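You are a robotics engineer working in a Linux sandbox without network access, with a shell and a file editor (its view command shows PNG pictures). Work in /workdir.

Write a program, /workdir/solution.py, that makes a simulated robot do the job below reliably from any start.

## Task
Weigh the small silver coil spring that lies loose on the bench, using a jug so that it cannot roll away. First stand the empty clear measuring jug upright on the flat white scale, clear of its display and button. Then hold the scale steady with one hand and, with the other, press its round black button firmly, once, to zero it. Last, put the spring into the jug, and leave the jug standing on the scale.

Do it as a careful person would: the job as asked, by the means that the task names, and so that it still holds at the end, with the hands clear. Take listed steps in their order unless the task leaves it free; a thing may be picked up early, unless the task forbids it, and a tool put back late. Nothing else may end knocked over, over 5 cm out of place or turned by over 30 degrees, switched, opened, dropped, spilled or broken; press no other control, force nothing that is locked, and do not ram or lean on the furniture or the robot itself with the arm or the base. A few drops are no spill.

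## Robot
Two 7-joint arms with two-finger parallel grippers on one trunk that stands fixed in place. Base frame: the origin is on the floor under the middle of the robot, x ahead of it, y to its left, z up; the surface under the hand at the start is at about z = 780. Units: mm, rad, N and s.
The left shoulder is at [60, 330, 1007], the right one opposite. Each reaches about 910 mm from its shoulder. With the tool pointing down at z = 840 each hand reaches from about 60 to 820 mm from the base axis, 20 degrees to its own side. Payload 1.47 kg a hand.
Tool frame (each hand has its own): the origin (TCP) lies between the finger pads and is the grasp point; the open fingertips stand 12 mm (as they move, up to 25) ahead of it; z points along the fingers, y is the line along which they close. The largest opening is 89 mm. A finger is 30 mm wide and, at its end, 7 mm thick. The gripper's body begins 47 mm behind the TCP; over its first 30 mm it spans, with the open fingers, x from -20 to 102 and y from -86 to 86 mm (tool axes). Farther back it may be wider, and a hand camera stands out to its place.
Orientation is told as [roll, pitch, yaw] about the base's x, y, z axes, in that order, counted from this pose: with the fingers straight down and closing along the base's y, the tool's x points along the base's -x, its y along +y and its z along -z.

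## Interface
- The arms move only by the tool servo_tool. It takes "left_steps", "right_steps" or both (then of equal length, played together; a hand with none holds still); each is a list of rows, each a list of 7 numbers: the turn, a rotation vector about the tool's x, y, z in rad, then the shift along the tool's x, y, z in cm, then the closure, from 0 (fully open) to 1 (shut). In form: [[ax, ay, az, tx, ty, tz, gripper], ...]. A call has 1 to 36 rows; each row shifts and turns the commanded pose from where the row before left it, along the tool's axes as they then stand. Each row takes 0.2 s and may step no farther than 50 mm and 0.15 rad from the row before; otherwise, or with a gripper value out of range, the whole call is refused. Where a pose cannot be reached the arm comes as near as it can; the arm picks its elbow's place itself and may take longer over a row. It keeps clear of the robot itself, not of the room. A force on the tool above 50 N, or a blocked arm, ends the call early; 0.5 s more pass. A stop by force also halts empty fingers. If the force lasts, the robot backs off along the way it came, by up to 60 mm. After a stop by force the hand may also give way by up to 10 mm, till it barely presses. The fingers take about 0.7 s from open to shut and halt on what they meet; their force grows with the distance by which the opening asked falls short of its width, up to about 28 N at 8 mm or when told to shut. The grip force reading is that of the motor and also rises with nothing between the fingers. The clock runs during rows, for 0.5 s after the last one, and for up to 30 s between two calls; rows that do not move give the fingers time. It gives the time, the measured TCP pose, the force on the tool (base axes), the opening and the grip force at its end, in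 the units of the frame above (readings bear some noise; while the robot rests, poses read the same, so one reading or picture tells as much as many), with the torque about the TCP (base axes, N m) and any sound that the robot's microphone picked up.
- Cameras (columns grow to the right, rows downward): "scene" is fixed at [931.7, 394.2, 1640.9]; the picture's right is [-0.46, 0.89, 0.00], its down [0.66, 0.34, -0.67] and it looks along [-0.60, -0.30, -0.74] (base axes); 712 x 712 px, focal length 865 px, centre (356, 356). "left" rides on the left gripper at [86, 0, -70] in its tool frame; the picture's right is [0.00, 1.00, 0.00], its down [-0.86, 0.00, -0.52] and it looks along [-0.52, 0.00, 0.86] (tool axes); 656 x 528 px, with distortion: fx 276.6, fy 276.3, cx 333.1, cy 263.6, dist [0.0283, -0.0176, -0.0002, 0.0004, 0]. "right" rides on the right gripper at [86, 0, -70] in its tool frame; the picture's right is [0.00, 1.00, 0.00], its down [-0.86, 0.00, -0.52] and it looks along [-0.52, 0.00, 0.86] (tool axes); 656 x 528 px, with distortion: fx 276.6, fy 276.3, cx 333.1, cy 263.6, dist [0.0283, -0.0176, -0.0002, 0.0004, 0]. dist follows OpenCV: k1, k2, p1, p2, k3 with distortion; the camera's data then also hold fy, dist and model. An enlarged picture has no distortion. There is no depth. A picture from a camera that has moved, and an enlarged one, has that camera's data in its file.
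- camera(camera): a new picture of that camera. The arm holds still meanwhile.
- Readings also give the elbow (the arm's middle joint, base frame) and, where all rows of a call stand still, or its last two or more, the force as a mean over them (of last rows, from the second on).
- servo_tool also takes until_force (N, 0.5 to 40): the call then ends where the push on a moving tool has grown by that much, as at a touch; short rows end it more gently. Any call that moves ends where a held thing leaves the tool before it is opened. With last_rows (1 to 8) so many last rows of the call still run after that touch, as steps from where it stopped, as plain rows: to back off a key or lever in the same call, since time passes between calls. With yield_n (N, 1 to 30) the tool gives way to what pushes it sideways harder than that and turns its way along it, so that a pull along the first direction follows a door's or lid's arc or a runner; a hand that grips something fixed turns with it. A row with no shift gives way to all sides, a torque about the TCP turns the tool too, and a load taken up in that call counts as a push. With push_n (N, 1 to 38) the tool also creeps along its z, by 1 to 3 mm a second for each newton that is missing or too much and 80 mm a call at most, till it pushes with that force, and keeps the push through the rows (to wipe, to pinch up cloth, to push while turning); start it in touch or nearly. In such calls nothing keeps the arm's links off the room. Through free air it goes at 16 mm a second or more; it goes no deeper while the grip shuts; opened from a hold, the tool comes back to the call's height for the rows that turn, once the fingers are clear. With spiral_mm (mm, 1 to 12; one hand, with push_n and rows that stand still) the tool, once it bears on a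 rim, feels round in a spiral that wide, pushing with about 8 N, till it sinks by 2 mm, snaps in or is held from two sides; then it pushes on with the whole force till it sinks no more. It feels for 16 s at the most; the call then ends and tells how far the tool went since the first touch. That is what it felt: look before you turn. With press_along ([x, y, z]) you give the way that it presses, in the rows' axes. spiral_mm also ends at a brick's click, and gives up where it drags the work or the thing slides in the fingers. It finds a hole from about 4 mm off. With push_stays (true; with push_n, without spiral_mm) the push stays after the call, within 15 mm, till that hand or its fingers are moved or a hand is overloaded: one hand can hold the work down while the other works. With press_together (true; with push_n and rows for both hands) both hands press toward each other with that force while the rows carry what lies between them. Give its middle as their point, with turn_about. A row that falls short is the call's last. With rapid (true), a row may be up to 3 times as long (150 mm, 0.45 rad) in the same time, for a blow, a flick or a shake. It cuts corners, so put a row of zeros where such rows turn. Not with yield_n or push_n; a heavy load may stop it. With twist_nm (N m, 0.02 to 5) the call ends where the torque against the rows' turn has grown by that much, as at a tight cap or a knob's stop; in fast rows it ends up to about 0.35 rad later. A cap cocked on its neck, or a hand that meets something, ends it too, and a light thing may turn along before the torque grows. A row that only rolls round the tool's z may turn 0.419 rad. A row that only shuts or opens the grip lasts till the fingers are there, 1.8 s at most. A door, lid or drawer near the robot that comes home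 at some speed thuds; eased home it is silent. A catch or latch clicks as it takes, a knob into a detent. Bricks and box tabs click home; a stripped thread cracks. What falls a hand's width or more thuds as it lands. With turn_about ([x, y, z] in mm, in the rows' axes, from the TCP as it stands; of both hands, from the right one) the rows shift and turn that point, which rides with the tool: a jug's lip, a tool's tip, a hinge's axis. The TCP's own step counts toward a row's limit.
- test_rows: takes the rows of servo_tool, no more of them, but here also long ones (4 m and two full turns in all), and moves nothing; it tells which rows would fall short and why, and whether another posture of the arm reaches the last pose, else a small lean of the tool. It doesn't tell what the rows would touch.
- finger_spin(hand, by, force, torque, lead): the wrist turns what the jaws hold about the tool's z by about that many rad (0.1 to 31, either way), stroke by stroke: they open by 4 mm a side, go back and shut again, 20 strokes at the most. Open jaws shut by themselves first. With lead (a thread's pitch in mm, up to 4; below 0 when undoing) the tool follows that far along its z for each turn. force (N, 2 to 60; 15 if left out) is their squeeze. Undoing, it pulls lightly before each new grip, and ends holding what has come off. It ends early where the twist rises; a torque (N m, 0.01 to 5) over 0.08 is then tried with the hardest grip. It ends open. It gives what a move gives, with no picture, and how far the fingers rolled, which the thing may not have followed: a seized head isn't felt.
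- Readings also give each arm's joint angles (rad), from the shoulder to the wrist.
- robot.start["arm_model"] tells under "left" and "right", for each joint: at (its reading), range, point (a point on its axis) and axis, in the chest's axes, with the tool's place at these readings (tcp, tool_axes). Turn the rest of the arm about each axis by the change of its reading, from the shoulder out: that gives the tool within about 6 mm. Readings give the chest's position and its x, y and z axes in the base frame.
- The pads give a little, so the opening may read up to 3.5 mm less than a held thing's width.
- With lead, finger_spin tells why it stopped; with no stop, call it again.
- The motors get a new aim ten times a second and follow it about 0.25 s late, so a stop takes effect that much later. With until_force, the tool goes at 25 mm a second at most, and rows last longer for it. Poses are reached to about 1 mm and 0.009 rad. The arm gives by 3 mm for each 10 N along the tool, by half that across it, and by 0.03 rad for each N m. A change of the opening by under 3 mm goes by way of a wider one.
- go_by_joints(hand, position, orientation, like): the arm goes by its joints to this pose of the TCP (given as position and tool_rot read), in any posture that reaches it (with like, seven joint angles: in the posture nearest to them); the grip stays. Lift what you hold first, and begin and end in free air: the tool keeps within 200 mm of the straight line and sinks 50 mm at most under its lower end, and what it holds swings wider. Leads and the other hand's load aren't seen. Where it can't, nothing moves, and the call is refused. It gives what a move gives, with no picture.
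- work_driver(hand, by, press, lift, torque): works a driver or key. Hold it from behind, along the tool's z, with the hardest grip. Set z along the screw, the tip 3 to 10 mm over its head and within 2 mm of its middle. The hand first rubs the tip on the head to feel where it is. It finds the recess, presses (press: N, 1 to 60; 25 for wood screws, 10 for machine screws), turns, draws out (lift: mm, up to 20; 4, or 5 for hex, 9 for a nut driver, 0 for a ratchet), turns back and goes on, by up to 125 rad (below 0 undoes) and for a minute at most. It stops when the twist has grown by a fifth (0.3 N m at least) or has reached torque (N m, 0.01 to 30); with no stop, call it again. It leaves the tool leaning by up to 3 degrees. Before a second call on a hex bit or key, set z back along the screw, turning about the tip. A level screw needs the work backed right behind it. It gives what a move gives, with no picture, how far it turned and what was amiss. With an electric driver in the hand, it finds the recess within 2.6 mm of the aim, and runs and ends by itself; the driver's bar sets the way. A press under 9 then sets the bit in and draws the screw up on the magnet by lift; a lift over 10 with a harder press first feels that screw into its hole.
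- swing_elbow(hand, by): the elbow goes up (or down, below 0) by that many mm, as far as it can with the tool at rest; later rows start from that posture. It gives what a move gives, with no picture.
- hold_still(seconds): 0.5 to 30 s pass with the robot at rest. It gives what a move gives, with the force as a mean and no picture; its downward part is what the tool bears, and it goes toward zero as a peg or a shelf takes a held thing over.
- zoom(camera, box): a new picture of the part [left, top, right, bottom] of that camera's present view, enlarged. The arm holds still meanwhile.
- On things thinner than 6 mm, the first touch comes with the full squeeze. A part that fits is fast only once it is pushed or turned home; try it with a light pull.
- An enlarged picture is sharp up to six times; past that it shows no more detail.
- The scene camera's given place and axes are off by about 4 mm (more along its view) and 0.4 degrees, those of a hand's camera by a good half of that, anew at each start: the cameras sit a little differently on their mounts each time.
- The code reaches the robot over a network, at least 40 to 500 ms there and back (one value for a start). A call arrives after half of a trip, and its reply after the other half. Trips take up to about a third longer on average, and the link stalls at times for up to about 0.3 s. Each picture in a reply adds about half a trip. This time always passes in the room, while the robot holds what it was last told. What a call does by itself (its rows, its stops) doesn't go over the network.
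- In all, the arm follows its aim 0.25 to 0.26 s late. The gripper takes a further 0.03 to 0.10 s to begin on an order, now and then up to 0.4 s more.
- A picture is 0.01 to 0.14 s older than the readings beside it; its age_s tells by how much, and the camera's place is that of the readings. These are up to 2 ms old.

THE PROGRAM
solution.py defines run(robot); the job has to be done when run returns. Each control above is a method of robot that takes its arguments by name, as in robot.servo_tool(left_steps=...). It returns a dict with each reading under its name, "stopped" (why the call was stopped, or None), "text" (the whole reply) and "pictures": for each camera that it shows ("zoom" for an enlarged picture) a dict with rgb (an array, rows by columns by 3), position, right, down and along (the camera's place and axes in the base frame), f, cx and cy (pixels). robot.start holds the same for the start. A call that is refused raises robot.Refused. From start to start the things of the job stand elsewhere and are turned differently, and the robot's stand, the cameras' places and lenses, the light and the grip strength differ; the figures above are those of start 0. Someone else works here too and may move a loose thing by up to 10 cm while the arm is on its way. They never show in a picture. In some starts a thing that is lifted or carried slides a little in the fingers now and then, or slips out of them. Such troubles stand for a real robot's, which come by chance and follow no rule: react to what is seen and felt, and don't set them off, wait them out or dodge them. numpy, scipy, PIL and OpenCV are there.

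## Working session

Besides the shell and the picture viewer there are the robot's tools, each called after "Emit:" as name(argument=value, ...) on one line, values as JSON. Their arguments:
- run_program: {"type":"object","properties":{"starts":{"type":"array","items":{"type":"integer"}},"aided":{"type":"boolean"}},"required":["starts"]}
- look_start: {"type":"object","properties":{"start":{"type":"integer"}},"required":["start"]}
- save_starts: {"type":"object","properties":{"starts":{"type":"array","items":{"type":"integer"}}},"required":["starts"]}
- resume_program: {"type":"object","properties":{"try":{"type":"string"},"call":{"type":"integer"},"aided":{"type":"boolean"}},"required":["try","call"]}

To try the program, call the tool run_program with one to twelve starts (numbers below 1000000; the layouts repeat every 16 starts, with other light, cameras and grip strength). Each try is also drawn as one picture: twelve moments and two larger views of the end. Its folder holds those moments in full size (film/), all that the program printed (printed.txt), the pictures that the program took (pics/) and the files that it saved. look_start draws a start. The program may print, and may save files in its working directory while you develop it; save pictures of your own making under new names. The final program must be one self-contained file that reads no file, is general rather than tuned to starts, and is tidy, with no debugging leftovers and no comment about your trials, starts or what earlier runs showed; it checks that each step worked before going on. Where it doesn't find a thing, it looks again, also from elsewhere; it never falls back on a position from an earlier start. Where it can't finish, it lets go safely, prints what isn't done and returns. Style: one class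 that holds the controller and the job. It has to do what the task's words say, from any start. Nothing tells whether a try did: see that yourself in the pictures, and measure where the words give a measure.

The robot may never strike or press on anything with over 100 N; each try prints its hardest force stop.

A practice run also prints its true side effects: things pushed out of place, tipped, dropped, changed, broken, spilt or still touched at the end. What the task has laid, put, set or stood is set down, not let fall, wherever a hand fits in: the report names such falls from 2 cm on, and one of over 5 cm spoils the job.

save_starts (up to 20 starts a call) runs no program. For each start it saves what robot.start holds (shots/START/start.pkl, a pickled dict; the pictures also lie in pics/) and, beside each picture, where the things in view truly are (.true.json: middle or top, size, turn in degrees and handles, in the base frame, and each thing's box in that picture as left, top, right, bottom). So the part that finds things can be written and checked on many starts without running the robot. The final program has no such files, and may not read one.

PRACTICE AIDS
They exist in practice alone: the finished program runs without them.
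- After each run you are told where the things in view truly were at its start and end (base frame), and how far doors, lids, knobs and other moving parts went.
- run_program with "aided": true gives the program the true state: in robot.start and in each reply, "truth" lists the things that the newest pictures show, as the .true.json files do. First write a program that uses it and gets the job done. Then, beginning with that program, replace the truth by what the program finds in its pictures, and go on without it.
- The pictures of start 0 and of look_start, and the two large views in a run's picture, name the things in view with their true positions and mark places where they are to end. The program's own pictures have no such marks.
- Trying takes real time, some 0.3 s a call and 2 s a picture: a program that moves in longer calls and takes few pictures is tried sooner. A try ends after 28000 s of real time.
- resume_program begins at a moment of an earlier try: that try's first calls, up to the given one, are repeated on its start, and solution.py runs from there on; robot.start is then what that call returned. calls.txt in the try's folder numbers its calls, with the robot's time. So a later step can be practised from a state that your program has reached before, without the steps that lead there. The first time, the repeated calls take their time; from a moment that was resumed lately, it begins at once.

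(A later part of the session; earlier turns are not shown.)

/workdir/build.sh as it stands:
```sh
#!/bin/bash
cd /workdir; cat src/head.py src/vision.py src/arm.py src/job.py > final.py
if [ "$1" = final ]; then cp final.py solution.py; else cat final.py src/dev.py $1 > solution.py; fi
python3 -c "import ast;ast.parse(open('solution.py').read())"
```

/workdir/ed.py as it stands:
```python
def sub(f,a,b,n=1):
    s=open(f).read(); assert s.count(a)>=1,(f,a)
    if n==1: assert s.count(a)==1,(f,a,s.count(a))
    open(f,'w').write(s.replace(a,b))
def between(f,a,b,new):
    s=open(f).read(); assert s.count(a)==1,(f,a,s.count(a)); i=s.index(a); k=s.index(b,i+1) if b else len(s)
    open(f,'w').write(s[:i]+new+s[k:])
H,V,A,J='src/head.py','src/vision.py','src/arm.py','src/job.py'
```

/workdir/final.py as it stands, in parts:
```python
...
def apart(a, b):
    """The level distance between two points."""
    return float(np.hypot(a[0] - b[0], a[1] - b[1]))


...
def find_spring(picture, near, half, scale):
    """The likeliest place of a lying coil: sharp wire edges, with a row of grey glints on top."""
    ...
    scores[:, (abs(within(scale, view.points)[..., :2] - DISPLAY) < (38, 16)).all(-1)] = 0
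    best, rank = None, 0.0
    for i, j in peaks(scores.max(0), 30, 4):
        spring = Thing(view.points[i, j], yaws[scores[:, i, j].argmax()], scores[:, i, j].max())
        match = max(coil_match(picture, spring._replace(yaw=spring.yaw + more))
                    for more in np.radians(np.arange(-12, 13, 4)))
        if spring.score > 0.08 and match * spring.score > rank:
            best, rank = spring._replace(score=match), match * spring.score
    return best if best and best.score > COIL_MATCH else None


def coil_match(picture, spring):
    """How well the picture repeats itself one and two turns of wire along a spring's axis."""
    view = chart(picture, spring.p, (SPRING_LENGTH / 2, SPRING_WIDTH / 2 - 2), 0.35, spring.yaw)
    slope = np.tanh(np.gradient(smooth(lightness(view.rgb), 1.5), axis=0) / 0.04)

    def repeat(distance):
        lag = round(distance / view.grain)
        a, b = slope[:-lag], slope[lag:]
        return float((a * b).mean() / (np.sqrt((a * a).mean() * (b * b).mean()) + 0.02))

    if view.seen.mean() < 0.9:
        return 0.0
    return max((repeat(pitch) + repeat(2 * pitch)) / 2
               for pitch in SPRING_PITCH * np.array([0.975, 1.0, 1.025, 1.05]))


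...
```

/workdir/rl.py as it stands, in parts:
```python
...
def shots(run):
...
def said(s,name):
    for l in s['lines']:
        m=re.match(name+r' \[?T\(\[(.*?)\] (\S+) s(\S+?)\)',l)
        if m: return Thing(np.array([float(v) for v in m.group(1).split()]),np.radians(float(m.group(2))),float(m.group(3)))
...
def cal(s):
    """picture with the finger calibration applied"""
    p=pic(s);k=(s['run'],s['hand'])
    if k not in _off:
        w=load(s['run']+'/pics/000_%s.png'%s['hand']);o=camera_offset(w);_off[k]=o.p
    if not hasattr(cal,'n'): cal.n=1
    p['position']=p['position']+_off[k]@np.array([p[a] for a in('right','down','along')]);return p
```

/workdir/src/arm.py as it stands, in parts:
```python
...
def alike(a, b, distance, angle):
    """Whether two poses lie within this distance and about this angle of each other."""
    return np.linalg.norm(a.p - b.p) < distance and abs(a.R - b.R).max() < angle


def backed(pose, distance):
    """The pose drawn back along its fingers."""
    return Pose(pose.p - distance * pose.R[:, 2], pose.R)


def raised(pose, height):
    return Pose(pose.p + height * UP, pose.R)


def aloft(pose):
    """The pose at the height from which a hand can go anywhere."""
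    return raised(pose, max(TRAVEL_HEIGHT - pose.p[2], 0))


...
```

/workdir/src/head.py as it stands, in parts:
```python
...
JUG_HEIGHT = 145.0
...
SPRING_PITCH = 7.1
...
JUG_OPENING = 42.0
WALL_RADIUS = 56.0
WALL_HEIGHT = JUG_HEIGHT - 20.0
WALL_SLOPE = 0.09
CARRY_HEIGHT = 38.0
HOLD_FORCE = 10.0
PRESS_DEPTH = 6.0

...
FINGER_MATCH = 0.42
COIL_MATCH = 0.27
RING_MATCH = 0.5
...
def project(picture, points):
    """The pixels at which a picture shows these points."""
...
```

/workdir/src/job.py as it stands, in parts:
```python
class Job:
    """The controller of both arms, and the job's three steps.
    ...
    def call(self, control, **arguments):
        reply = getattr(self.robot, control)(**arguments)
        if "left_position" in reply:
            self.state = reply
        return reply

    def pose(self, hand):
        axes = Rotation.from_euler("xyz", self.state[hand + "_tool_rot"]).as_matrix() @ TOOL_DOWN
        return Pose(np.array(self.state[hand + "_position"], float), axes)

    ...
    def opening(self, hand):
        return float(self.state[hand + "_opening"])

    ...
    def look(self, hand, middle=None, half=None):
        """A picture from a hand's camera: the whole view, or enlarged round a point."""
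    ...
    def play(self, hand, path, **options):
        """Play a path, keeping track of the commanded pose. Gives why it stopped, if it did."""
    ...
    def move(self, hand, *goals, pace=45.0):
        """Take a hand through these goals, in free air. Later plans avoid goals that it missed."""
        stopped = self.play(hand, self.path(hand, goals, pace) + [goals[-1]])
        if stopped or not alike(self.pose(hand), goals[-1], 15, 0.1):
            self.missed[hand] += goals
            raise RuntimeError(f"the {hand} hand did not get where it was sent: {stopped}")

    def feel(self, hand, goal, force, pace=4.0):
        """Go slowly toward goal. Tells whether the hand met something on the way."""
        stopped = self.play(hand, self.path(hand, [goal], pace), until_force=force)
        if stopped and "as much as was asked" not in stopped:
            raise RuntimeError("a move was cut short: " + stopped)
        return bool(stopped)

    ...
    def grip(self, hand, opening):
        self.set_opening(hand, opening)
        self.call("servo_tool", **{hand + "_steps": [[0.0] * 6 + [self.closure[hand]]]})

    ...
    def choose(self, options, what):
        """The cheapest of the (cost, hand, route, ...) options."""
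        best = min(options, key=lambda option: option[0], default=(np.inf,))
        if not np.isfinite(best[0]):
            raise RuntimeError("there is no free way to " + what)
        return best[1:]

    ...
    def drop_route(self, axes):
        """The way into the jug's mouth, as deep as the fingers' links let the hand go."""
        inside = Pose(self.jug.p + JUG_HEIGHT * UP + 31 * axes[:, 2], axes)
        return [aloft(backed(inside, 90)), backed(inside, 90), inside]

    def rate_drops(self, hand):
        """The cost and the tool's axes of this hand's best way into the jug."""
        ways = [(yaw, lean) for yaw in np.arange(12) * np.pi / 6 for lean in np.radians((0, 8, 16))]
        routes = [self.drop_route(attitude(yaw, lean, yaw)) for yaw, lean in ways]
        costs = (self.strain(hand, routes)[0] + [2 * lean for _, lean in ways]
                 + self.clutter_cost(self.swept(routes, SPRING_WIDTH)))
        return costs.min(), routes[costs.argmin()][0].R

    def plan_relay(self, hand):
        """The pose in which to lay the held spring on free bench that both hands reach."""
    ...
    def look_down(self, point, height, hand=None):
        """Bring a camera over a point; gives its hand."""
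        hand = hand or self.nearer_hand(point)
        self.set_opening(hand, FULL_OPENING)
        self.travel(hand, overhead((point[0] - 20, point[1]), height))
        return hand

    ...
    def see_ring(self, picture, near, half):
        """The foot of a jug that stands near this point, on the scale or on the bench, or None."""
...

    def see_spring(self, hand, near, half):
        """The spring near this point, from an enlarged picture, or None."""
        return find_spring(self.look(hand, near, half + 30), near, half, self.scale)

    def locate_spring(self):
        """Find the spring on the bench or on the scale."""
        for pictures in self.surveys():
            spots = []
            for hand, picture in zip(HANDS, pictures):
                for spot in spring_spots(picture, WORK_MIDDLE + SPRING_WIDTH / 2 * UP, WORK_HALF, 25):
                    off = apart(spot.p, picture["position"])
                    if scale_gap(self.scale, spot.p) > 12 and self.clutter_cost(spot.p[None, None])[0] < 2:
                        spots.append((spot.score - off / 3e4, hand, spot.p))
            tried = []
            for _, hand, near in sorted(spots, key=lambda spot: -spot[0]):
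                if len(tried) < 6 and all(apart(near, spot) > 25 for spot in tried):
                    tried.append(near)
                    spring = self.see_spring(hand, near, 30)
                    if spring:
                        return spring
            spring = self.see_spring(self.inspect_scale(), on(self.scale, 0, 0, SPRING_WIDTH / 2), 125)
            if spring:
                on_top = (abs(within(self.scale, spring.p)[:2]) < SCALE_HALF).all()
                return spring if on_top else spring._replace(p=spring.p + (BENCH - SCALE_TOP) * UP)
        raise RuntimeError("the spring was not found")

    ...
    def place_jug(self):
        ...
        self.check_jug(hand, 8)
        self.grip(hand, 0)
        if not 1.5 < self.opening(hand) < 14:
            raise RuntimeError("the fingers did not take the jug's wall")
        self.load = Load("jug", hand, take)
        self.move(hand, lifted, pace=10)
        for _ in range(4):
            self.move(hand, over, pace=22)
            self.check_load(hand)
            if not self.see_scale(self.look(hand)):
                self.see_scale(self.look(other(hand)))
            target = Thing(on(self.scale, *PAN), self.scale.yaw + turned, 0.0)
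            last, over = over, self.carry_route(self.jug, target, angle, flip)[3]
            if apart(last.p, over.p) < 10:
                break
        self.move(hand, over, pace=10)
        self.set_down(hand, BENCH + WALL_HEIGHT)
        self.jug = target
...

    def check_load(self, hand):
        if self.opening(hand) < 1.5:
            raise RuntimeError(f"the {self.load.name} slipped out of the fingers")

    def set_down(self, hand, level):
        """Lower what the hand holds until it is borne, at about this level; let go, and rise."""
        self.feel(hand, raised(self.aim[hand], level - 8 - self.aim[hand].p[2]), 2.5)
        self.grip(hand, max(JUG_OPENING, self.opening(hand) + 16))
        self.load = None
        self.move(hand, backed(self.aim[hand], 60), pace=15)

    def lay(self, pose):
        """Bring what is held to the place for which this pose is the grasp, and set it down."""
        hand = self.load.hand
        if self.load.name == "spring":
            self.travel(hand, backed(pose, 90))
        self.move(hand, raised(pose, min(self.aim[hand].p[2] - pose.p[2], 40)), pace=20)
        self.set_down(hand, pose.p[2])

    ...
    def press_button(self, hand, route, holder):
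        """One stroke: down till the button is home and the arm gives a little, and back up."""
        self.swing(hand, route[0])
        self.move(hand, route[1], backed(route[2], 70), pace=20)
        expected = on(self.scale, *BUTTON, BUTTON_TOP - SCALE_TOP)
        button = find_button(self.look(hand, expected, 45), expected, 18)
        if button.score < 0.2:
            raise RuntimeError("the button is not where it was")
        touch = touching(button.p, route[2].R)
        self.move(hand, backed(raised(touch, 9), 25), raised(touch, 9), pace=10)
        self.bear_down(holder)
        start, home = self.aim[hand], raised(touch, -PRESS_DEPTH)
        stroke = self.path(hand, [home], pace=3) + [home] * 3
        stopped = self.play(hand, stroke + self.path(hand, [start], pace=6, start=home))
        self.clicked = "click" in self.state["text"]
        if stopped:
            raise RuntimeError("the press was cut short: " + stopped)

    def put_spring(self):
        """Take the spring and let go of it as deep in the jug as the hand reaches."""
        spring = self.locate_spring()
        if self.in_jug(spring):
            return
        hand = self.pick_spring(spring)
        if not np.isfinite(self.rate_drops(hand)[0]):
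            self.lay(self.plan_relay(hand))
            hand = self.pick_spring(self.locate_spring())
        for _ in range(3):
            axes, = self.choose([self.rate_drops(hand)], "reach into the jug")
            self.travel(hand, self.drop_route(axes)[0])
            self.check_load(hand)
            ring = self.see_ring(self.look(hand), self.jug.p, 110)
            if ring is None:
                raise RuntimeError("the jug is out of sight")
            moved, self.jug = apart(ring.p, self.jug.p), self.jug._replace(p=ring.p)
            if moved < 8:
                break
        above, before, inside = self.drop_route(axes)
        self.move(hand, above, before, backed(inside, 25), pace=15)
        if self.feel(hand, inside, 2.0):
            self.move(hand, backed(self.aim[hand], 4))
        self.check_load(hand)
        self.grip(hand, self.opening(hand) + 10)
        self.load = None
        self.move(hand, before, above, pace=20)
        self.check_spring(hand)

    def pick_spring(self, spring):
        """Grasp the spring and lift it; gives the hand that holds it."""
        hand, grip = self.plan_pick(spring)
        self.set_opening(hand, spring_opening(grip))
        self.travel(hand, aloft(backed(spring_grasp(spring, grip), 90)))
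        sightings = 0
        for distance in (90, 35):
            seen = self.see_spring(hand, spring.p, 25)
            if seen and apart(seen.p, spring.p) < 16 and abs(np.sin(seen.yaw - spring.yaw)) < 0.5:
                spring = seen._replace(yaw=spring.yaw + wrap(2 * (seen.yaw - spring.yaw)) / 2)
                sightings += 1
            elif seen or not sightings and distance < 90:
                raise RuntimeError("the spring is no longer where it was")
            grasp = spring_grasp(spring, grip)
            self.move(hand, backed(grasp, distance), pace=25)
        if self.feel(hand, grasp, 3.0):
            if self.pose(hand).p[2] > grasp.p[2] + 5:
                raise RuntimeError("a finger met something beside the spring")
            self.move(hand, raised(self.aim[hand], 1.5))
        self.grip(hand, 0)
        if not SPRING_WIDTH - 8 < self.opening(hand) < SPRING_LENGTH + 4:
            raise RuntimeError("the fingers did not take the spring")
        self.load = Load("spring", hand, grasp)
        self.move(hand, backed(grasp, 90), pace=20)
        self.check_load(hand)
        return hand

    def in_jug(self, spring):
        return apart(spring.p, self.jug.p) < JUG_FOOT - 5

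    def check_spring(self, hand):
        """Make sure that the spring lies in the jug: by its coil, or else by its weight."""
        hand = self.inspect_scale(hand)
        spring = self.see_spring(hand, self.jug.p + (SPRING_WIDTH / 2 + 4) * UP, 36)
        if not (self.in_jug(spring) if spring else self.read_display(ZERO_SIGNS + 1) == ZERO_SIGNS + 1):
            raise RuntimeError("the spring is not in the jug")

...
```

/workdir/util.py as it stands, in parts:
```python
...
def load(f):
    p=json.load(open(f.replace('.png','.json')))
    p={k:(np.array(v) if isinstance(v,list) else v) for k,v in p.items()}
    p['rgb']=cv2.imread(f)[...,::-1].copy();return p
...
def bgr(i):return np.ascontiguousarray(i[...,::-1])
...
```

```bash
cd /workdir && cat > src/probe_drop.py <<'E'


_DROP={'jug':True,'spring':True}
_rng=None
_mv=Job.move
def _drop(self,hand,goal,pace,f):
    path=self.path(hand,[goal],pace); k=max(int(f*len(path)),1)
    rows=self.rows(hand,path[:k]); name=self.load.name
    c=1-(self.opening(hand)+12)/89
    for r in rows[-1:]: r[6]=c
    self.call('servo_tool',**{hand+'_steps':rows}); self.aim[hand]=path[k-1]
    self.grip(hand,0); _DROP[name]=False
    self.call('camera',camera=hand)
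    print('PROBE drop',name,'%.2f'%f,np.round(self.pose(hand).p),self.opening(hand))
    raise RuntimeError('probe slip')
def _m(self,hand,*goals,pace=45.0):
    if self.load and self.load.name=='jug' and _DROP['jug'] and pace==22:
        _drop(self,hand,goals[-1],22,_rng.uniform(0.1,1.05))
    return _mv(self,hand,*goals,pace=pace)
Job.move=_m
_tr=Job.travel
def _t2(self,hand,goal):
    if self.load and self.load.name=='spring' and _DROP['spring']:
        self.move(hand,aloft(self.aim[hand]))
        _drop(self,hand,goal,45,_rng.uniform(0.05,1.0))
    return _tr(self,hand,goal)
Job.travel=_t2
def run(robot):
    global _rng
    _rng=np.random.default_rng(int(robot.start['pictures']['left']['rgb'].sum()))
    Job(robot).run()
E
./build.sh src/probe_drop.py
```

```text
(no output)
```

Emit:
run_program(starts=[48,49,51,52,55,58], aided=true)

```text
start 48: the program ran to its end; ended at 775 s after 496 calls; force stops 0; side effects: none; picture: runs/019_start48/film.png
truly, at the start (base frame, mm): measuring jug middle [562.0, 341.0, 852.0], turned 57.0 degrees; parts scale pan top [455.0, 0.0, 798.0], turned 174.0 degrees; parts scale middle [457.0, 18.0, 789.0], turned 174.0 degrees; parts scale tare button middle [412.0, 109.0, 799.0], slid to -0.0 (shut 0.0, open 2.0); coil spring middle [475.0, -201.0, 791.0], turned -14.0 degrees
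truly, at the end (base frame, mm): measuring jug middle [470.0, -4.0, 870.0], turned -10.0 degrees; parts scale pan top [455.0, 0.0, 798.0], turned 174.0 degrees; parts scale middle [457.0, 18.0, 789.0], turned 174.0 degrees; parts scale tare button middle [412.0, 109.0, 799.0], slid to -0.0 (shut 0.0, open 2.0); thread tape spool middle [551.0, -320.0, 787.0], turned -90.0 degrees
truly, parts that move: parts scale tare button slides from 0 (shut) to 2 (open) mm: -0 at the start, -0 to -0 on the way, -0 at the end; inner red case latch turns from 0 (shut) to 110 (open) degrees: 0 at the start, 0 to 0 on the way, 0 at the end; outer red case latch turns from 0 (shut) to 110 (open) degrees: 0 at the start, 0 to 0 on the way, 0 at the end; red case lid turns from 0 (shut) to 100 (open) degrees: -0 at the start, -0 to -0 on the way, -0 at the end; bit case latch turns from 0 (shut) to 100 (open) degrees: -0 at the start, -0 to -0 on the way, -0 at the end; bit case lid turns from 0 (shut) to 100 (open) degrees: -0 at the start, -0 to -0 on the way, -0 at the end
PROBE drop jug 0.73 [475. 142. 941.] 5.8
place_jug: probe slip
PROBE drop spring 0.19 [ 472. -166. 1027.] 0.0
put_spring: probe slip
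put_spring: the spring is no longer where it was
put_spring: the spring is no longer where it was
put_spring: the spring is no longer where it was
put_spring: the spring is no longer where it was
put_spring: the spring is no longer where it was
put_spring: the spring is no longer where it was
put_spring: the spring is no longer where it was
Not done: the spring is not in the jug

start 49: the program ran to its end; ended at 227 s after 150 calls; force stops 0; side effects: none; picture: runs/019_start49/film.png
truly, at the start (base frame, mm): measuring jug middle [432.0, 341.0, 852.0], turned 17.0 degrees; parts scale pan top [506.0, 68.0, 798.0], turned -161.0 degrees; parts scale middle [500.0, 85.0, 789.0], turned -161.0 degrees; parts scale tare button middle [420.0, 149.0, 799.0], slid to -0.0 (shut 0.0, open 2.0); coil spring middle [596.0, -290.0, 791.0], turned -144.0 degrees
truly, at the end (base frame, mm): measuring jug middle [519.0, 67.0, 870.0], turned 0.0 degrees; parts scale pan top [506.0, 68.0, 798.0], turned -161.0 degrees; parts scale middle [500.0, 85.0, 789.0], turned -161.0 degrees; parts scale tare button middle [420.0, 149.0, 799.0], slid to -0.0 (shut 0.0, open 2.0); coil spring middle [505.0, 82.0, 813.0], turned -42.0 degrees; thread tape spool middle [499.0, -225.0, 787.0], turned -90.0 degrees
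truly, parts that move: parts scale tare button slides from 0 (shut) to 2 (open) mm: -0 at the start, -0 to -0 on the way, -0 at the end; inner red case latch turns from 0 (shut) to 110 (open) degrees: 0 at the start, 0 to 0 on the way, 0 at the end; carton end flap turns from -70 (shut) to 40 (open) degrees: -0.1 at the start, -0.1 to -0.1 on the way, -0.1 at the end; bit case latch turns from 0 (shut) to 100 (open) degrees: -0 at the start, -0 to -0 on the way, -0 at the end; bit case lid turns from 0 (shut) to 100 (open) degrees: -0 at the start, -0 to -0 on the way, -0 at the end
PROBE drop jug 0.53 [467. 161. 944.] 0.0
place_jug: probe slip
PROBE drop spring 0.43 [ 562. -174. 1026.] 0.1
put_spring: probe slip
Done.

start 51: the program ran to its end; ended at 254 s after 162 calls; force stops 0; side effects: none; picture: runs/019_start51/film.png
truly, at the start (base frame, mm): measuring jug middle [489.0, 197.0, 852.0], turned -136.0 degrees; parts scale pan top [548.0, -171.0, 798.0], turned -82.0 degrees; parts scale middle [530.0, -173.0, 789.0], turned -82.0 degrees; parts scale tare button middle [453.0, -240.0, 799.0], slid to -0.0 (shut 0.0, open 2.0); coil spring middle [487.0, -402.0, 791.0], turned -165.0 degrees
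truly, at the end (base frame, mm): measuring jug middle [548.0, -156.0, 870.0], turned 96.0 degrees; parts scale pan top [548.0, -171.0, 798.0], turned -82.0 degrees; parts scale middle [530.0, -173.0, 789.0], turned -82.0 degrees; parts scale tare button middle [453.0, -240.0, 799.0], slid to -0.0 (shut 0.0, open 2.0); coil spring middle [557.0, -196.0, 813.0], turned 38.0 degrees; thread tape spool middle [500.0, -493.0, 787.0], turned -90.0 degrees
truly, parts that move: parts scale tare button slides from 0 (shut) to 2 (open) mm: -0 at the start, -0 to -0 on the way, -0 at the end; inner red case latch turns from 0 (shut) to 110 (open) degrees: 0 at the start, 0 to 0 on the way, 0 at the end; carton end flap turns from -70 (shut) to 40 (open) degrees: -0.1 at the start, -0.1 to -0.1 on the way, -0.1 at the end; carton bottom flap turns from -100 (shut) to 30 (open) degrees: 0.1 at the start, 0.1 to 0.1 on the way, 0.1 at the end; carton top flap turns from -60 (shut) to 65 (open) degrees: 0 at the start, 0 to 0 on the way, 0 at the end; bit case latch turns from 0 (shut) to 100 (open) degrees: -0 at the start, -0 to -0 on the way, -0 at the end; bit case lid turns from 0 (shut) to 100 (open) degrees: -0 at the start, -0 to -0 on the way, -0 at the end
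PROBE drop jug 0.37 [521.  53. 944.] 6.0
place_jug: probe slip
PROBE drop spring 0.89 [ 540. -206. 1025.] 0.6
put_spring: probe slip
Done.

start 52: the program ran to its end; ended at 285 s after 175 calls; force stops 0; side effects: none; picture: runs/019_start52/film.png
truly, at the start (base frame, mm): measuring jug middle [532.0, 490.0, 852.0], turned 17.0 degrees; parts scale pan top [492.0, 116.0, 798.0], turned -80.0 degrees; parts scale middle [474.0, 113.0, 789.0], turned -80.0 degrees; parts scale tare button middle [399.0, 44.0, 799.0], slid to -0.0 (shut 0.0, open 2.0); coil spring middle [420.0, -59.0, 791.0], turned -129.0 degrees
truly, at the end (base frame, mm): measuring jug middle [505.0, 109.0, 870.0], turned -21.0 degrees; parts scale pan top [492.0, 116.0, 798.0], turned -80.0 degrees; parts scale middle [474.0, 113.0, 789.0], turned -80.0 degrees; parts scale tare button middle [399.0, 44.0, 799.0], slid to -0.0 (shut 0.0, open 2.0); coil spring middle [492.0, 102.0, 813.0], turned -92.0 degrees; thread tape spool middle [500.0, -228.0, 787.0], turned -90.0 degrees
truly, parts that move: parts scale tare button slides from 0 (shut) to 2 (open) mm: -0 at the start, -0 to -0 on the way, -0 at the end; inner red case latch turns from 0 (shut) to 110 (open) degrees: 0 at the start, 0 to 0 on the way, 0 at the end; outer red case latch turns from 0 (shut) to 110 (open) degrees: 0 at the start, 0 to 0 on the way, 0 at the end; red case lid turns from 0 (shut) to 100 (open) degrees: -0 at the start, -0 to -0 on the way, -0 at the end; carton end flap turns from -70 (shut) to 40 (open) degrees: -0.1 at the start, -0.1 to -0.1 on the way, -0.1 at the end; carton bottom flap turns from -100 (shut) to 30 (open) degrees: 0.1 at the start, 0.1 to 0.1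 on the way, 0.1 at the end; carton top flap turns from -60 (shut) to 65 (open) degrees: 0 at the start, 0 to 0 on the way, 0 at the end
place_jug: the jug is no longer where it was
PROBE drop jug 0.52 [539. 363. 943.] 6.0
place_jug: probe slip
PROBE drop spring 0.79 [ 462.   43. 1024.] 0.0
put_spring: probe slip
Done.

start 55: the program ran to its end; ended at 505 s after 377 calls; force stops 0; side effects: none; picture: runs/019_start55/film.png
truly, at the start (base frame, mm): measuring jug middle [492.0, 349.0, 852.0], turned -36.0 degrees; parts scale pan top [468.0, -50.0, 798.0], turned -90.0 degrees; parts scale middle [450.0, -50.0, 789.0], turned -90.0 degrees; parts scale tare button middle [364.0, -105.0, 799.0], slid to -0.0 (shut 0.0, open 2.0); coil spring middle [570.0, -223.0, 791.0], turned -29.0 degrees
truly, at the end (base frame, mm): measuring jug middle [470.0, -65.0, 870.0], turned -88.0 degrees; parts scale pan top [468.0, -50.0, 798.0], turned -90.0 degrees; parts scale middle [450.0, -50.0, 789.0], turned -90.0 degrees; parts scale tare button middle [364.0, -105.0, 799.0], slid to -0.0 (shut 0.0, open 2.0); coil spring middle [494.0, -115.0, 809.0], turned 7.0 degrees; thread tape spool middle [370.0, -370.0, 787.0], turned -90.0 degrees
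truly, parts that move: parts scale tare button slides from 0 (shut) to 2 (open) mm: -0 at the start, -0 to -0 on the way, -0 at the end; inner red case latch turns from 0 (shut) to 110 (open) degrees: 0 at the start, 0 to 0 on the way, 0 at the end; outer red case latch turns from 0 (shut) to 110 (open) degrees: 0 at the start, 0 to 0 on the way, 0 at the end; red case lid turns from 0 (shut) to 100 (open) degrees: -0 at the start, -0 to -0 on the way, -0 at the end; carton end flap turns from -70 (shut) to 40 (open) degrees: -0.1 at the start, -0.1 to -0.1 on the way, -0.1 at the end; bit case latch turns from 0 (shut) to 100 (open) degrees: -0 at the start, -0 to -0 on the way, -0 at the end; bit case lid turns from 0 (shut) to 100 (open) degrees: -0 at the start, -0 to -0 on the way, -0 at the end
PROBE drop jug 0.74 [421.  41. 943.] 4.8
place_jug: probe slip
place_jug: the jug is no longer where it was
PROBE drop spring 0.60 [ 510. -119. 1024.] 0.2
put_spring: probe slip
put_spring: the spring is no longer where it was
put_spring: the spring is no longer where it was
put_spring: there is no free way to grasp the spring
put_spring: the spring is no longer where it was
put_spring: the spring is no longer where it was
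put_spring: the spring is no longer where it was
put_spring: the spring is no longer where it was
Not done: the spring is not in the jug

start 58: the program ran to its end; ended at 295 s after 156 calls; force stops 0; side effects: none; picture: runs/019_start58/film.png
truly, at the start (base frame, mm): measuring jug middle [490.0, 393.0, 852.0], turned -55.0 degrees; parts scale pan top [468.0, 144.0, 798.0], turned 61.0 degrees; parts scale middle [484.0, 136.0, 789.0], turned 61.0 degrees; parts scale tare button middle [586.0, 143.0, 799.0], slid to -0.0 (shut 0.0, open 2.0); coil spring middle [442.0, -350.0, 791.0], turned 92.0 degrees
truly, at the end (base frame, mm): measuring jug middle [464.0, 130.0, 870.0], turned -118.0 degrees; parts scale pan top [468.0, 144.0, 798.0], turned 61.0 degrees; parts scale middle [484.0, 136.0, 789.0], turned 61.0 degrees; parts scale tare button middle [586.0, 143.0, 799.0], slid to -0.0 (shut 0.0, open 2.0); coil spring middle [468.0, 149.0, 813.0], turned -65.0 degrees; thread tape spool middle [380.0, -370.0, 787.0], turned -90.0 degrees
truly, parts that move: parts scale tare button slides from 0 (shut) to 2 (open) mm: -0 at the start, -0 to -0 on the way, -0 at the end; inner red case latch turns from 0 (shut) to 110 (open) degrees: 0 at the start, 0 to 0 on the way, 0 at the end; outer red case latch turns from 0 (shut) to 110 (open) degrees: 0 at the start, 0 to 0 on the way, 0 at the end; red case lid turns from 0 (shut) to 100 (open) degrees: -0 at the start, -0 to -0 on the way, -0 at the end; bit case latch turns from 0 (shut) to 100 (open) degrees: -0 at the start, -0 to -0 on the way, -0 at the end; bit case lid turns from 0 (shut) to 100 (open) degrees: -0 at the start, -0 to -0 on the way, -0 at the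 end
PROBE drop jug 0.75 [522. 205. 942.] 5.6
place_jug: probe slip
PROBE drop spring 0.56 [ 458.  -82. 1023.] 0.0
put_spring: probe slip
Done.
```

```bash
cd /workdir; for s in 48 55; do echo == $s; n=$(grep -n "probe slip" runs/019_start$s/log.txt | tail -1 | cut -d: -f1); sed -n "$((n-6)),\$p" runs/019_start$s/log.txt | grep -E "find_spring T|plan_pick|!! put|truth.*spring|grasp the spring" | sed -E 's/truth.* spring/truth spring/' | uniq | head -24 | cut -c1-170; done; for s in 48 49 51 52 55 58; do n=$(grep -n "probe slip" runs/019_start$s/log.txt | tail -1 | cut -d: -f1);  sed -n "$n,\$p" runs/019_start$s/log.txt | grep -o " spring \[.*" | head -1;  n=$(grep -n "probe slip" runs/019_start$s/log.txt | head -1 | cut -d: -f1);  sed -n "1,${n}p" runs/019_start$s/log.txt | grep truth | tail -1 | cut -c1-100; done
```

```text
== 48
      truth spring [-172.0, -128.0, 57.0] y161.0 t17;
!! put_spring RuntimeError('probe slip')
      truth spring [-172.0, -128.0, 57.0] y161.0 t17;
      find_spring T([729. 554. 791.] 104 s0.41)
   costs grasp the spring [4.65  inf]
   plan_pick [T([729. 554. 791.] 104 s0.41)] -> [left [1 0.21 0]] 0.4s
      truth spring [-172.0, -128.0, 57.0] y161.0 t17;
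!! put_spring RuntimeError('the spring is no longer where it was')
      truth spring [-172.0, -128.0, 57.0] y161.0 t17;
      find_spring T([729.5 556.  791. ] 108 s0.42)
   costs grasp the spring [4.82  inf]
   plan_pick [T([729.5 556.  791. ] 108 s0.42)] -> [left [1 0.21 0]] 0.4s
      truth spring [-172.0, -128.0, 57.0] y161.0 t17;
!! put_spring RuntimeError('the spring is no longer where it was')
      truth spring [-172.0, -128.0, 57.0] y161.0 t17;
      find_spring T([729.5 557.  791. ] 108 s0.42)
   costs grasp the spring [4.88  inf]
   plan_pick [T([729.5 557.  791. ] 108 s0.42)] -> [left [1 0.21 7]] 0.5s
      truth spring [-172.0, -128.0, 57.0] y161.0 t17;
!! put_spring RuntimeError('the spring is no longer where it was')
      truth spring [-172.0, -128.0, 57.0] y161.0 t17;
      find_spring T([731.  510.5 791. ] 76 s0.38)
   costs grasp the spring [4.58  inf]
   plan_pick [T([731.  510.5 791. ] 76 s0.38)] -> [left [2 0.21 0]] 0.5s
== 55
      truth spring [494.0, -115.0, 809.0] y7.0 t56;
!! put_spring RuntimeError('probe slip')
      truth spring [494.0, -115.0, 809.0] y7.0 t56;
      find_spring T([744. 506. 791.] 76 s0.38)
   costs grasp the spring [4.64  inf]
   plan_pick [T([744. 506. 791.] 76 s0.38)] -> [left [2 0.21 0]] 0.5s
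      truth spring [494.0, -115.0, 809.0] y7.0 t56;
!! put_spring RuntimeError('the spring is no longer where it was')
      truth spring [494.0, -115.0, 809.0] y7.0 t56;
      find_spring T([747.5 763.5 791. ] 112 s0.30)
   costs grasp the spring [5.15  inf]
   plan_pick [T([747.5 763.5 791. ] 112 s0.30)] -> [left [1 0.61 0]] 0.4s
      truth spring [494.0, -115.0, 809.0] y7.0 t56;
!! put_spring RuntimeError('the spring is no longer where it was')
      truth spring [494.0, -115.0, 809.0] y7.0 t56;
      find_spring T([ 491.9 -114.4  809. ] 8 s0.67)
   costs grasp the spring [inf inf]
!! plan_pick RuntimeError('there is no free way to grasp the spring')
!! put_spring RuntimeError('there is no free way to grasp the spring')
      truth spring [494.0, -115.0, 809.0] y7.0 t56;
      find_spring T([747.  762.5 791. ] 104 s0.30)
   costs grasp the spring [4.33  inf]
   plan_pick [T([747.  762.5 791. ] 104 s0.30)] -> [left [1 0.61 0]] 0.4s
      truth spring [494.0, -115.0, 809.0] y7.0 t56;
 spring [-172.0, -128.0, 57.0] y161.0 t17;
      truth ing jug [503.0, 88.0, 871.0] y9.0 t0; s scale [457.0, 18.0, 789.0] y174.0 t0;  spring [4
 spring [491.0, -434.0, 791.0] y-122.0 t127;
      truth ing jug [461.0, 250.0, 852.0] y5.0 t0; s scale [500.0, 85.0, 789.0] y-161.0 t0;  spring 
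 spring [495.0, -248.0, 809.0] y30.0 t150;
      truth ing jug [504.0, 110.0, 852.0] y-176.0 t0; s scale [530.0, -173.0, 789.0] y-82.0 t0;  spr
 spring [414.0, 81.0, 809.0] y-138.0 t17;
      truth ing jug [552.0, 305.0, 853.0] y-3.0 t1; s scale [474.0, 113.0, 789.0] y-80.0 t0;  spring
 spring [494.0, -115.0, 809.0] y7.0 t56;
      truth ing jug [479.0, 63.0, 857.0] y-75.0 t9; s scale [450.0, -50.0, 789.0] y-90.0 t0;  spring
 spring [528.0, -226.0, 791.0] y-100.0 t160;
      truth ing jug [467.0, 203.0, 872.0] y-84.0 t2; s scale [484.0, 136.0, 789.0] y61.0 t0;  spring
```

```bash
cd /workdir && cat > t18.py <<'E'
exec(open('rl.py').read())
ims=[]
for run in('runs/019_start48','runs/019_start55'):
    seen=[]
    for s in shots(run):
        f=said(s,'find_spring')
        if f and f.p[0]>700 and all(apart(f.p,q)>20 for q in seen):
            seen.append(f.p);p=cal(s);im=bgr(p['rgb']);cv2.circle(im,tuple(int(v) for v in project(p,f.p)),60,(0,0,255),2)
            ims.append(cv2.resize(im,None,fx=.5,fy=.5,interpolation=cv2.INTER_AREA));print(s['n'],f)
cv2.imwrite('m.png',np.hstack(ims[:4]))
E
python3 t18.py
```

```text
161 Thing(p=array([729., 554., 791.]), yaw=np.float64(1.8151424220741028), score=0.41)
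341 Thing(p=array([731. , 510.5, 791. ]), yaw=np.float64(1.3264502315156905), score=0.38)
346 Thing(p=array([713. , 485.5, 791. ]), yaw=np.float64(1.8849555921538759), score=0.29)
142 Thing(p=array([744., 506., 791.]), yaw=np.float64(1.3264502315156905), score=0.38)
185 Thing(p=array([747.5, 763.5, 791. ]), yaw=np.float64(1.9547687622336491), score=0.3)
```

View /workdir/m.png

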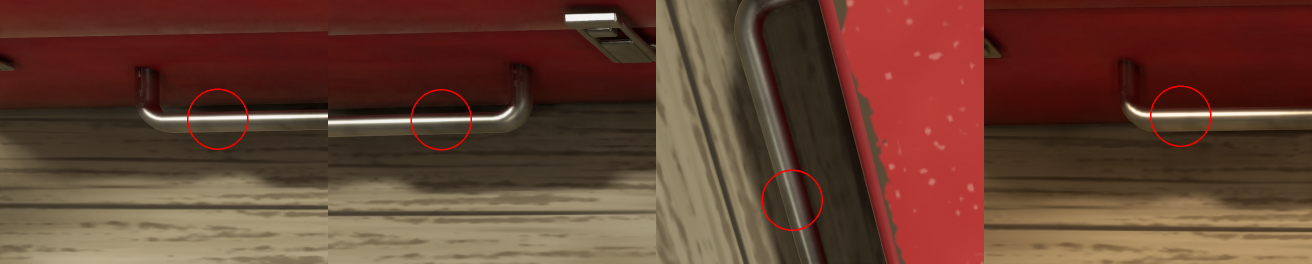

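```bash
cd /workdir && python3 - <<'E'
exec(open('ed.py').read())
sub(V,'''axis=0) / 0.04)

    def repeat''','''axis=0) / 0.04)
    slope -= ndimage.uniform_filter1d(slope, round(SPRING_PITCH / view.grain), axis=0)

    def repeat''')
E
cat > t19.py <<'E'
exec(open('rl.py').read())
pos=[];neg=[]
for run in sorted(glob.glob('runs/01[5689]_start*')):
    S=[s for s in shots(run) if said(s,'find_spring')][:14]
    for s in S:
        f=said(s,'find_spring');p=cal(s)
        m=max(coil_match(p,f._replace(yaw=f.yaw+a)) for a in np.radians(np.arange(-12,13,4)))
        (neg if f.p[0]>700 else pos).append((round(m,2),f.score,run[5:],s['n']))
print(len(pos),sorted(pos)[:14]);print(sorted(neg)[::-1][:8])
E
python3 t19.py
```

```text
135 [(0.27, 0.29, '019_start51', 140), (0.31, 0.27, '019_start58', 136), (0.32, 0.31, '019_start51', 158), (0.32, 0.32, '019_start55', 116), (0.32, 0.33, '016_start30', 73), (0.35, 0.33, '019_start52', 113), (0.35, 0.35, '016_start20', 69), (0.35, 0.35, '016_start25', 145), (0.35, 0.36, '018_start38', 93), (0.35, 0.38, '019_start52', 153), (0.37, 0.37, '018_start41', 100), (0.37, 0.38, '016_start25', 182), (0.38, 0.38, '016_start31', 87), (0.38, 0.39, '019_start51', 100)]
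[(0.34, 0.3, '019_start55', 185), (0.34, 0.29, '019_start55', 298), (0.33, 0.3, '019_start55', 256), (0.33, 0.29, '019_start55', 366), (0.1, 0.29, '019_start48', 346), (0.05, 0.38, '019_start48', 341), (0.03, 0.42, '019_start48', 398), (0.03, 0.42, '019_start48', 281)]
```

```bash
cd /workdir && cat > t18.py <<'E'
exec(open('rl.py').read())
ims=[]
for run,n in(('019_start55',185),('019_start51',140),('019_start58',136),('019_start55',116)):
    s=[s for s in shots('runs/'+run) if s['n']==n][0]
    f=said(s,'find_spring');p=cal(s);im=bgr(p['rgb']);cv2.circle(im,tuple(int(v) for v in project(p,f.p)),70,(0,0,255),2)
    ims.append(cv2.resize(im,None,fx=.5,fy=.5,interpolation=cv2.INTER_AREA));print(s['n'],f,s['T'].get('spring'))
cv2.imwrite('m.png',np.hstack(ims[:4]))
E
python3 t18.py
```

```text
185 Thing(p=array([747.5, 763.5, 791. ]), yaw=np.float64(1.9547687622336491), score=0.3) Thing(p=array([ 494., -115.,  809.]), yaw=np.float64(0.12217304763960307), score=56.0)
140 Thing(p=array([ 498.3, -242.1,  809. ]), yaw=np.float64(0.4886921905584123), score=0.29) Thing(p=array([ 495., -248.,  809.]), yaw=np.float64(0.5235987755982988), score=150.0)
136 Thing(p=array([ 529. , -221.5,  791. ]), yaw=np.float64(1.3962634015954636), score=0.27) Thing(p=array([ 528., -226.,  791.]), yaw=np.float64(-1.7453292519943295), score=160.0)
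116 Thing(p=array([ 571., -224.,  791.]), yaw=np.float64(2.652900463031381), score=0.32) Thing(p=array([ 570., -223.,  791.]), yaw=np.float64(-0.5061454830783556), score=17.0)
```

View /workdir/m.png

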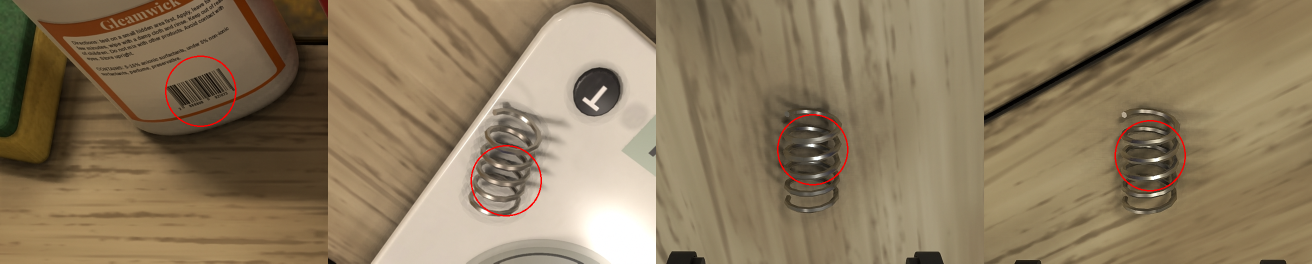

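```bash
cd /workdir && python3 - <<'E'
exec(open('ed.py').read())
sub(H,'COIL_MATCH = 0.27','COIL_MATCH = 0.38\nCOIL_TRACE = 0.24')
sub(H,'WALL_HEIGHT = JUG_HEIGHT - 20.0','WALL_HEIGHT = JUG_HEIGHT - 18.0')
sub(H,'CARRY_HEIGHT = 38.0','CARRY_HEIGHT = 47.0')
sub(H,'PRESS_DEPTH = 6.0','PRESS_FORCE = 8.0')
sub(V,'''    return best if best and best.score > COIL_MATCH else None''','''    return best''')
between(J,'    def see_spring(self','    def locate_spring','''    def see_spring(self, hand, near, half, least=COIL_TRACE):
        """The spring near this point, from an enlarged picture, or None."""
        spring = find_spring(self.look(hand, near, half + 30), near, half, self.scale)
        return spring if spring and spring.score > least else None

''')
sub(J,'spring = self.see_spring(hand, near, 30)','spring = self.see_spring(hand, near, 30, COIL_MATCH)')
sub(J,'''        if stopped or not alike(self.pose(hand), goals[-1], 15, 0.1):''','''        if self.load and self.opening(self.load.hand) < 1.5:
            raise RuntimeError(f"the {self.load.name} slipped out of the fingers")
        if stopped or not alike(self.pose(hand), goals[-1], 15, 0.1):''')
between(J,'    def check_load(self','    def set_down','')
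between(J,'        start, home = self.aim[hand], raised(touch','    def put_spring','''        stroke = self.path(hand, [raised(touch, -12)], pace=2)
        stroke += [raised(stroke[-1], 8), raised(stroke[-1], 16)]
        self.play(hand, stroke, until_force=PRESS_FORCE, last_rows=2)
        self.clicked = "click" in self.state["text"]

''')
sub(J,'"""One stroke: down till the button is home and the arm gives a little, and back up."""','"""One stroke: down till the button is home and pushes back firmly, and up again."""')
between(J,'    def put_spring(self','    def pick_spring','''    def put_spring(self):
        """Take the spring and let go of it as deep in the jug as the hand reaches."""
        spring = self.locate_spring()
        if self.in_jug(spring):
            return
        hand = self.take_spring(spring)
        if not np.isfinite(self.rate_drops(hand)[0]):
            self.move(hand, backed(self.load.grasp, 90), pace=20)
            self.lay(self.plan_relay(hand))
            hand = self.take_spring(self.locate_spring())
        lifted = backed(self.load.grasp, 90)
        way = [lifted, aloft(lifted)]
        for _ in range(3):
            axes, = self.choose([self.rate_drops(hand)], "reach into the jug")
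            self.move(hand, *way, self.drop_route(axes)[0], pace=32)
            ring = self.see_ring(self.look(hand), self.jug.p, 110)
            if ring is None:
                raise RuntimeError("the jug is out of sight")
            moved, self.jug, way = apart(ring.p, self.jug.p), self.jug._replace(p=ring.p), []
            if moved < 8:
                break
        above, before, inside = self.drop_route(axes)
        self.move(hand, before, backed(inside, 25), pace=20)
        if self.feel(hand, inside, 2.0):
            self.move(hand, backed(self.aim[hand], 4))
        self.let_go(hand, self.opening(hand) + 10)
        self.move(hand, before, above, pace=20)
        self.check_spring(hand)

''')
sub(J,'''    def pick_spring(self, spring):
        """Grasp the spring and lift it; gives the hand that holds it."""''','''    def take_spring(self, spring):
        """Grasp the spring where it lies; gives the hand that holds it."""''')
sub(J,'''        self.move(hand, backed(grasp, 90), pace=20)
        self.check_load(hand)
        return hand''','''        return hand''')
sub(J,'''            self.check_load(hand)
''','')
sub(J,'''        self.grip(hand, max(JUG_OPENING, self.opening(hand) + 16))
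        self.load = None
''','''        self.let_go(hand, max(JUG_OPENING, self.opening(hand) + 16))
''')
sub(J,'''    def set_down(self, hand, level):''','''    def let_go(self, hand, opening):
        self.grip(hand, opening)
        self.load = None

    def set_down(self, hand, level):''')
assert 'check_load' not in open(J).read()
s=open('src/probe_drop.py').read()
a=s.index('_tr=Job.travel'); b=s.index('def run(robot)')
s=s[:a]+s[b:]
s=s.replace('''def _drop(self,hand,goal,pace,f):
    path=self.path(hand,[goal],pace)''','''def _drop(self,hand,goals,pace,f):
    path=self.path(hand,goals,pace)''').replace("_drop(self,hand,goals[-1],22,_rng.uniform(0.1,1.05))","_drop(self,hand,goals,22,_rng.uniform(0.1,1.05))\n    if self.load and self.load.name=='spring' and _DROP['spring'] and pace==32:\n        _drop(self,hand,goals,32,_rng.uniform(0.1,1.0))")
open('src/probe_drop.py','w').write(s)
E
./build.sh; sed -n '/def locate_spring/,/# The job/p' src/job.py
```

```text
    def locate_spring(self):
        """Find the spring on the bench or on the scale."""
        for pictures in self.surveys():
            spots = []
            for hand, picture in zip(HANDS, pictures):
                for spot in spring_spots(picture, WORK_MIDDLE + SPRING_WIDTH / 2 * UP, WORK_HALF, 25):
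                    off = apart(spot.p, picture["position"])
                    if scale_gap(self.scale, spot.p) > 12 and self.clutter_cost(spot.p[None, None])[0] < 2:
                        spots.append((spot.score - off / 3e4, hand, spot.p))
            tried = []
            for _, hand, near in sorted(spots, key=lambda spot: -spot[0]):
                if len(tried) < 6 and all(apart(near, spot) > 25 for spot in tried):
                    tried.append(near)
                    spring = self.see_spring(hand, near, 30, COIL_MATCH)
                    if spring:
                        return spring
            spring = self.see_spring(self.inspect_scale(), on(self.scale, 0, 0, SPRING_WIDTH / 2), 125)
            if spring:
                on_top = (abs(within(self.scale, spring.p)[:2]) < SCALE_HALF).all()
                return spring if on_top else spring._replace(p=spring.p + (BENCH - SCALE_TOP) * UP)
        raise RuntimeError("the spring was not found")

    # The job
```

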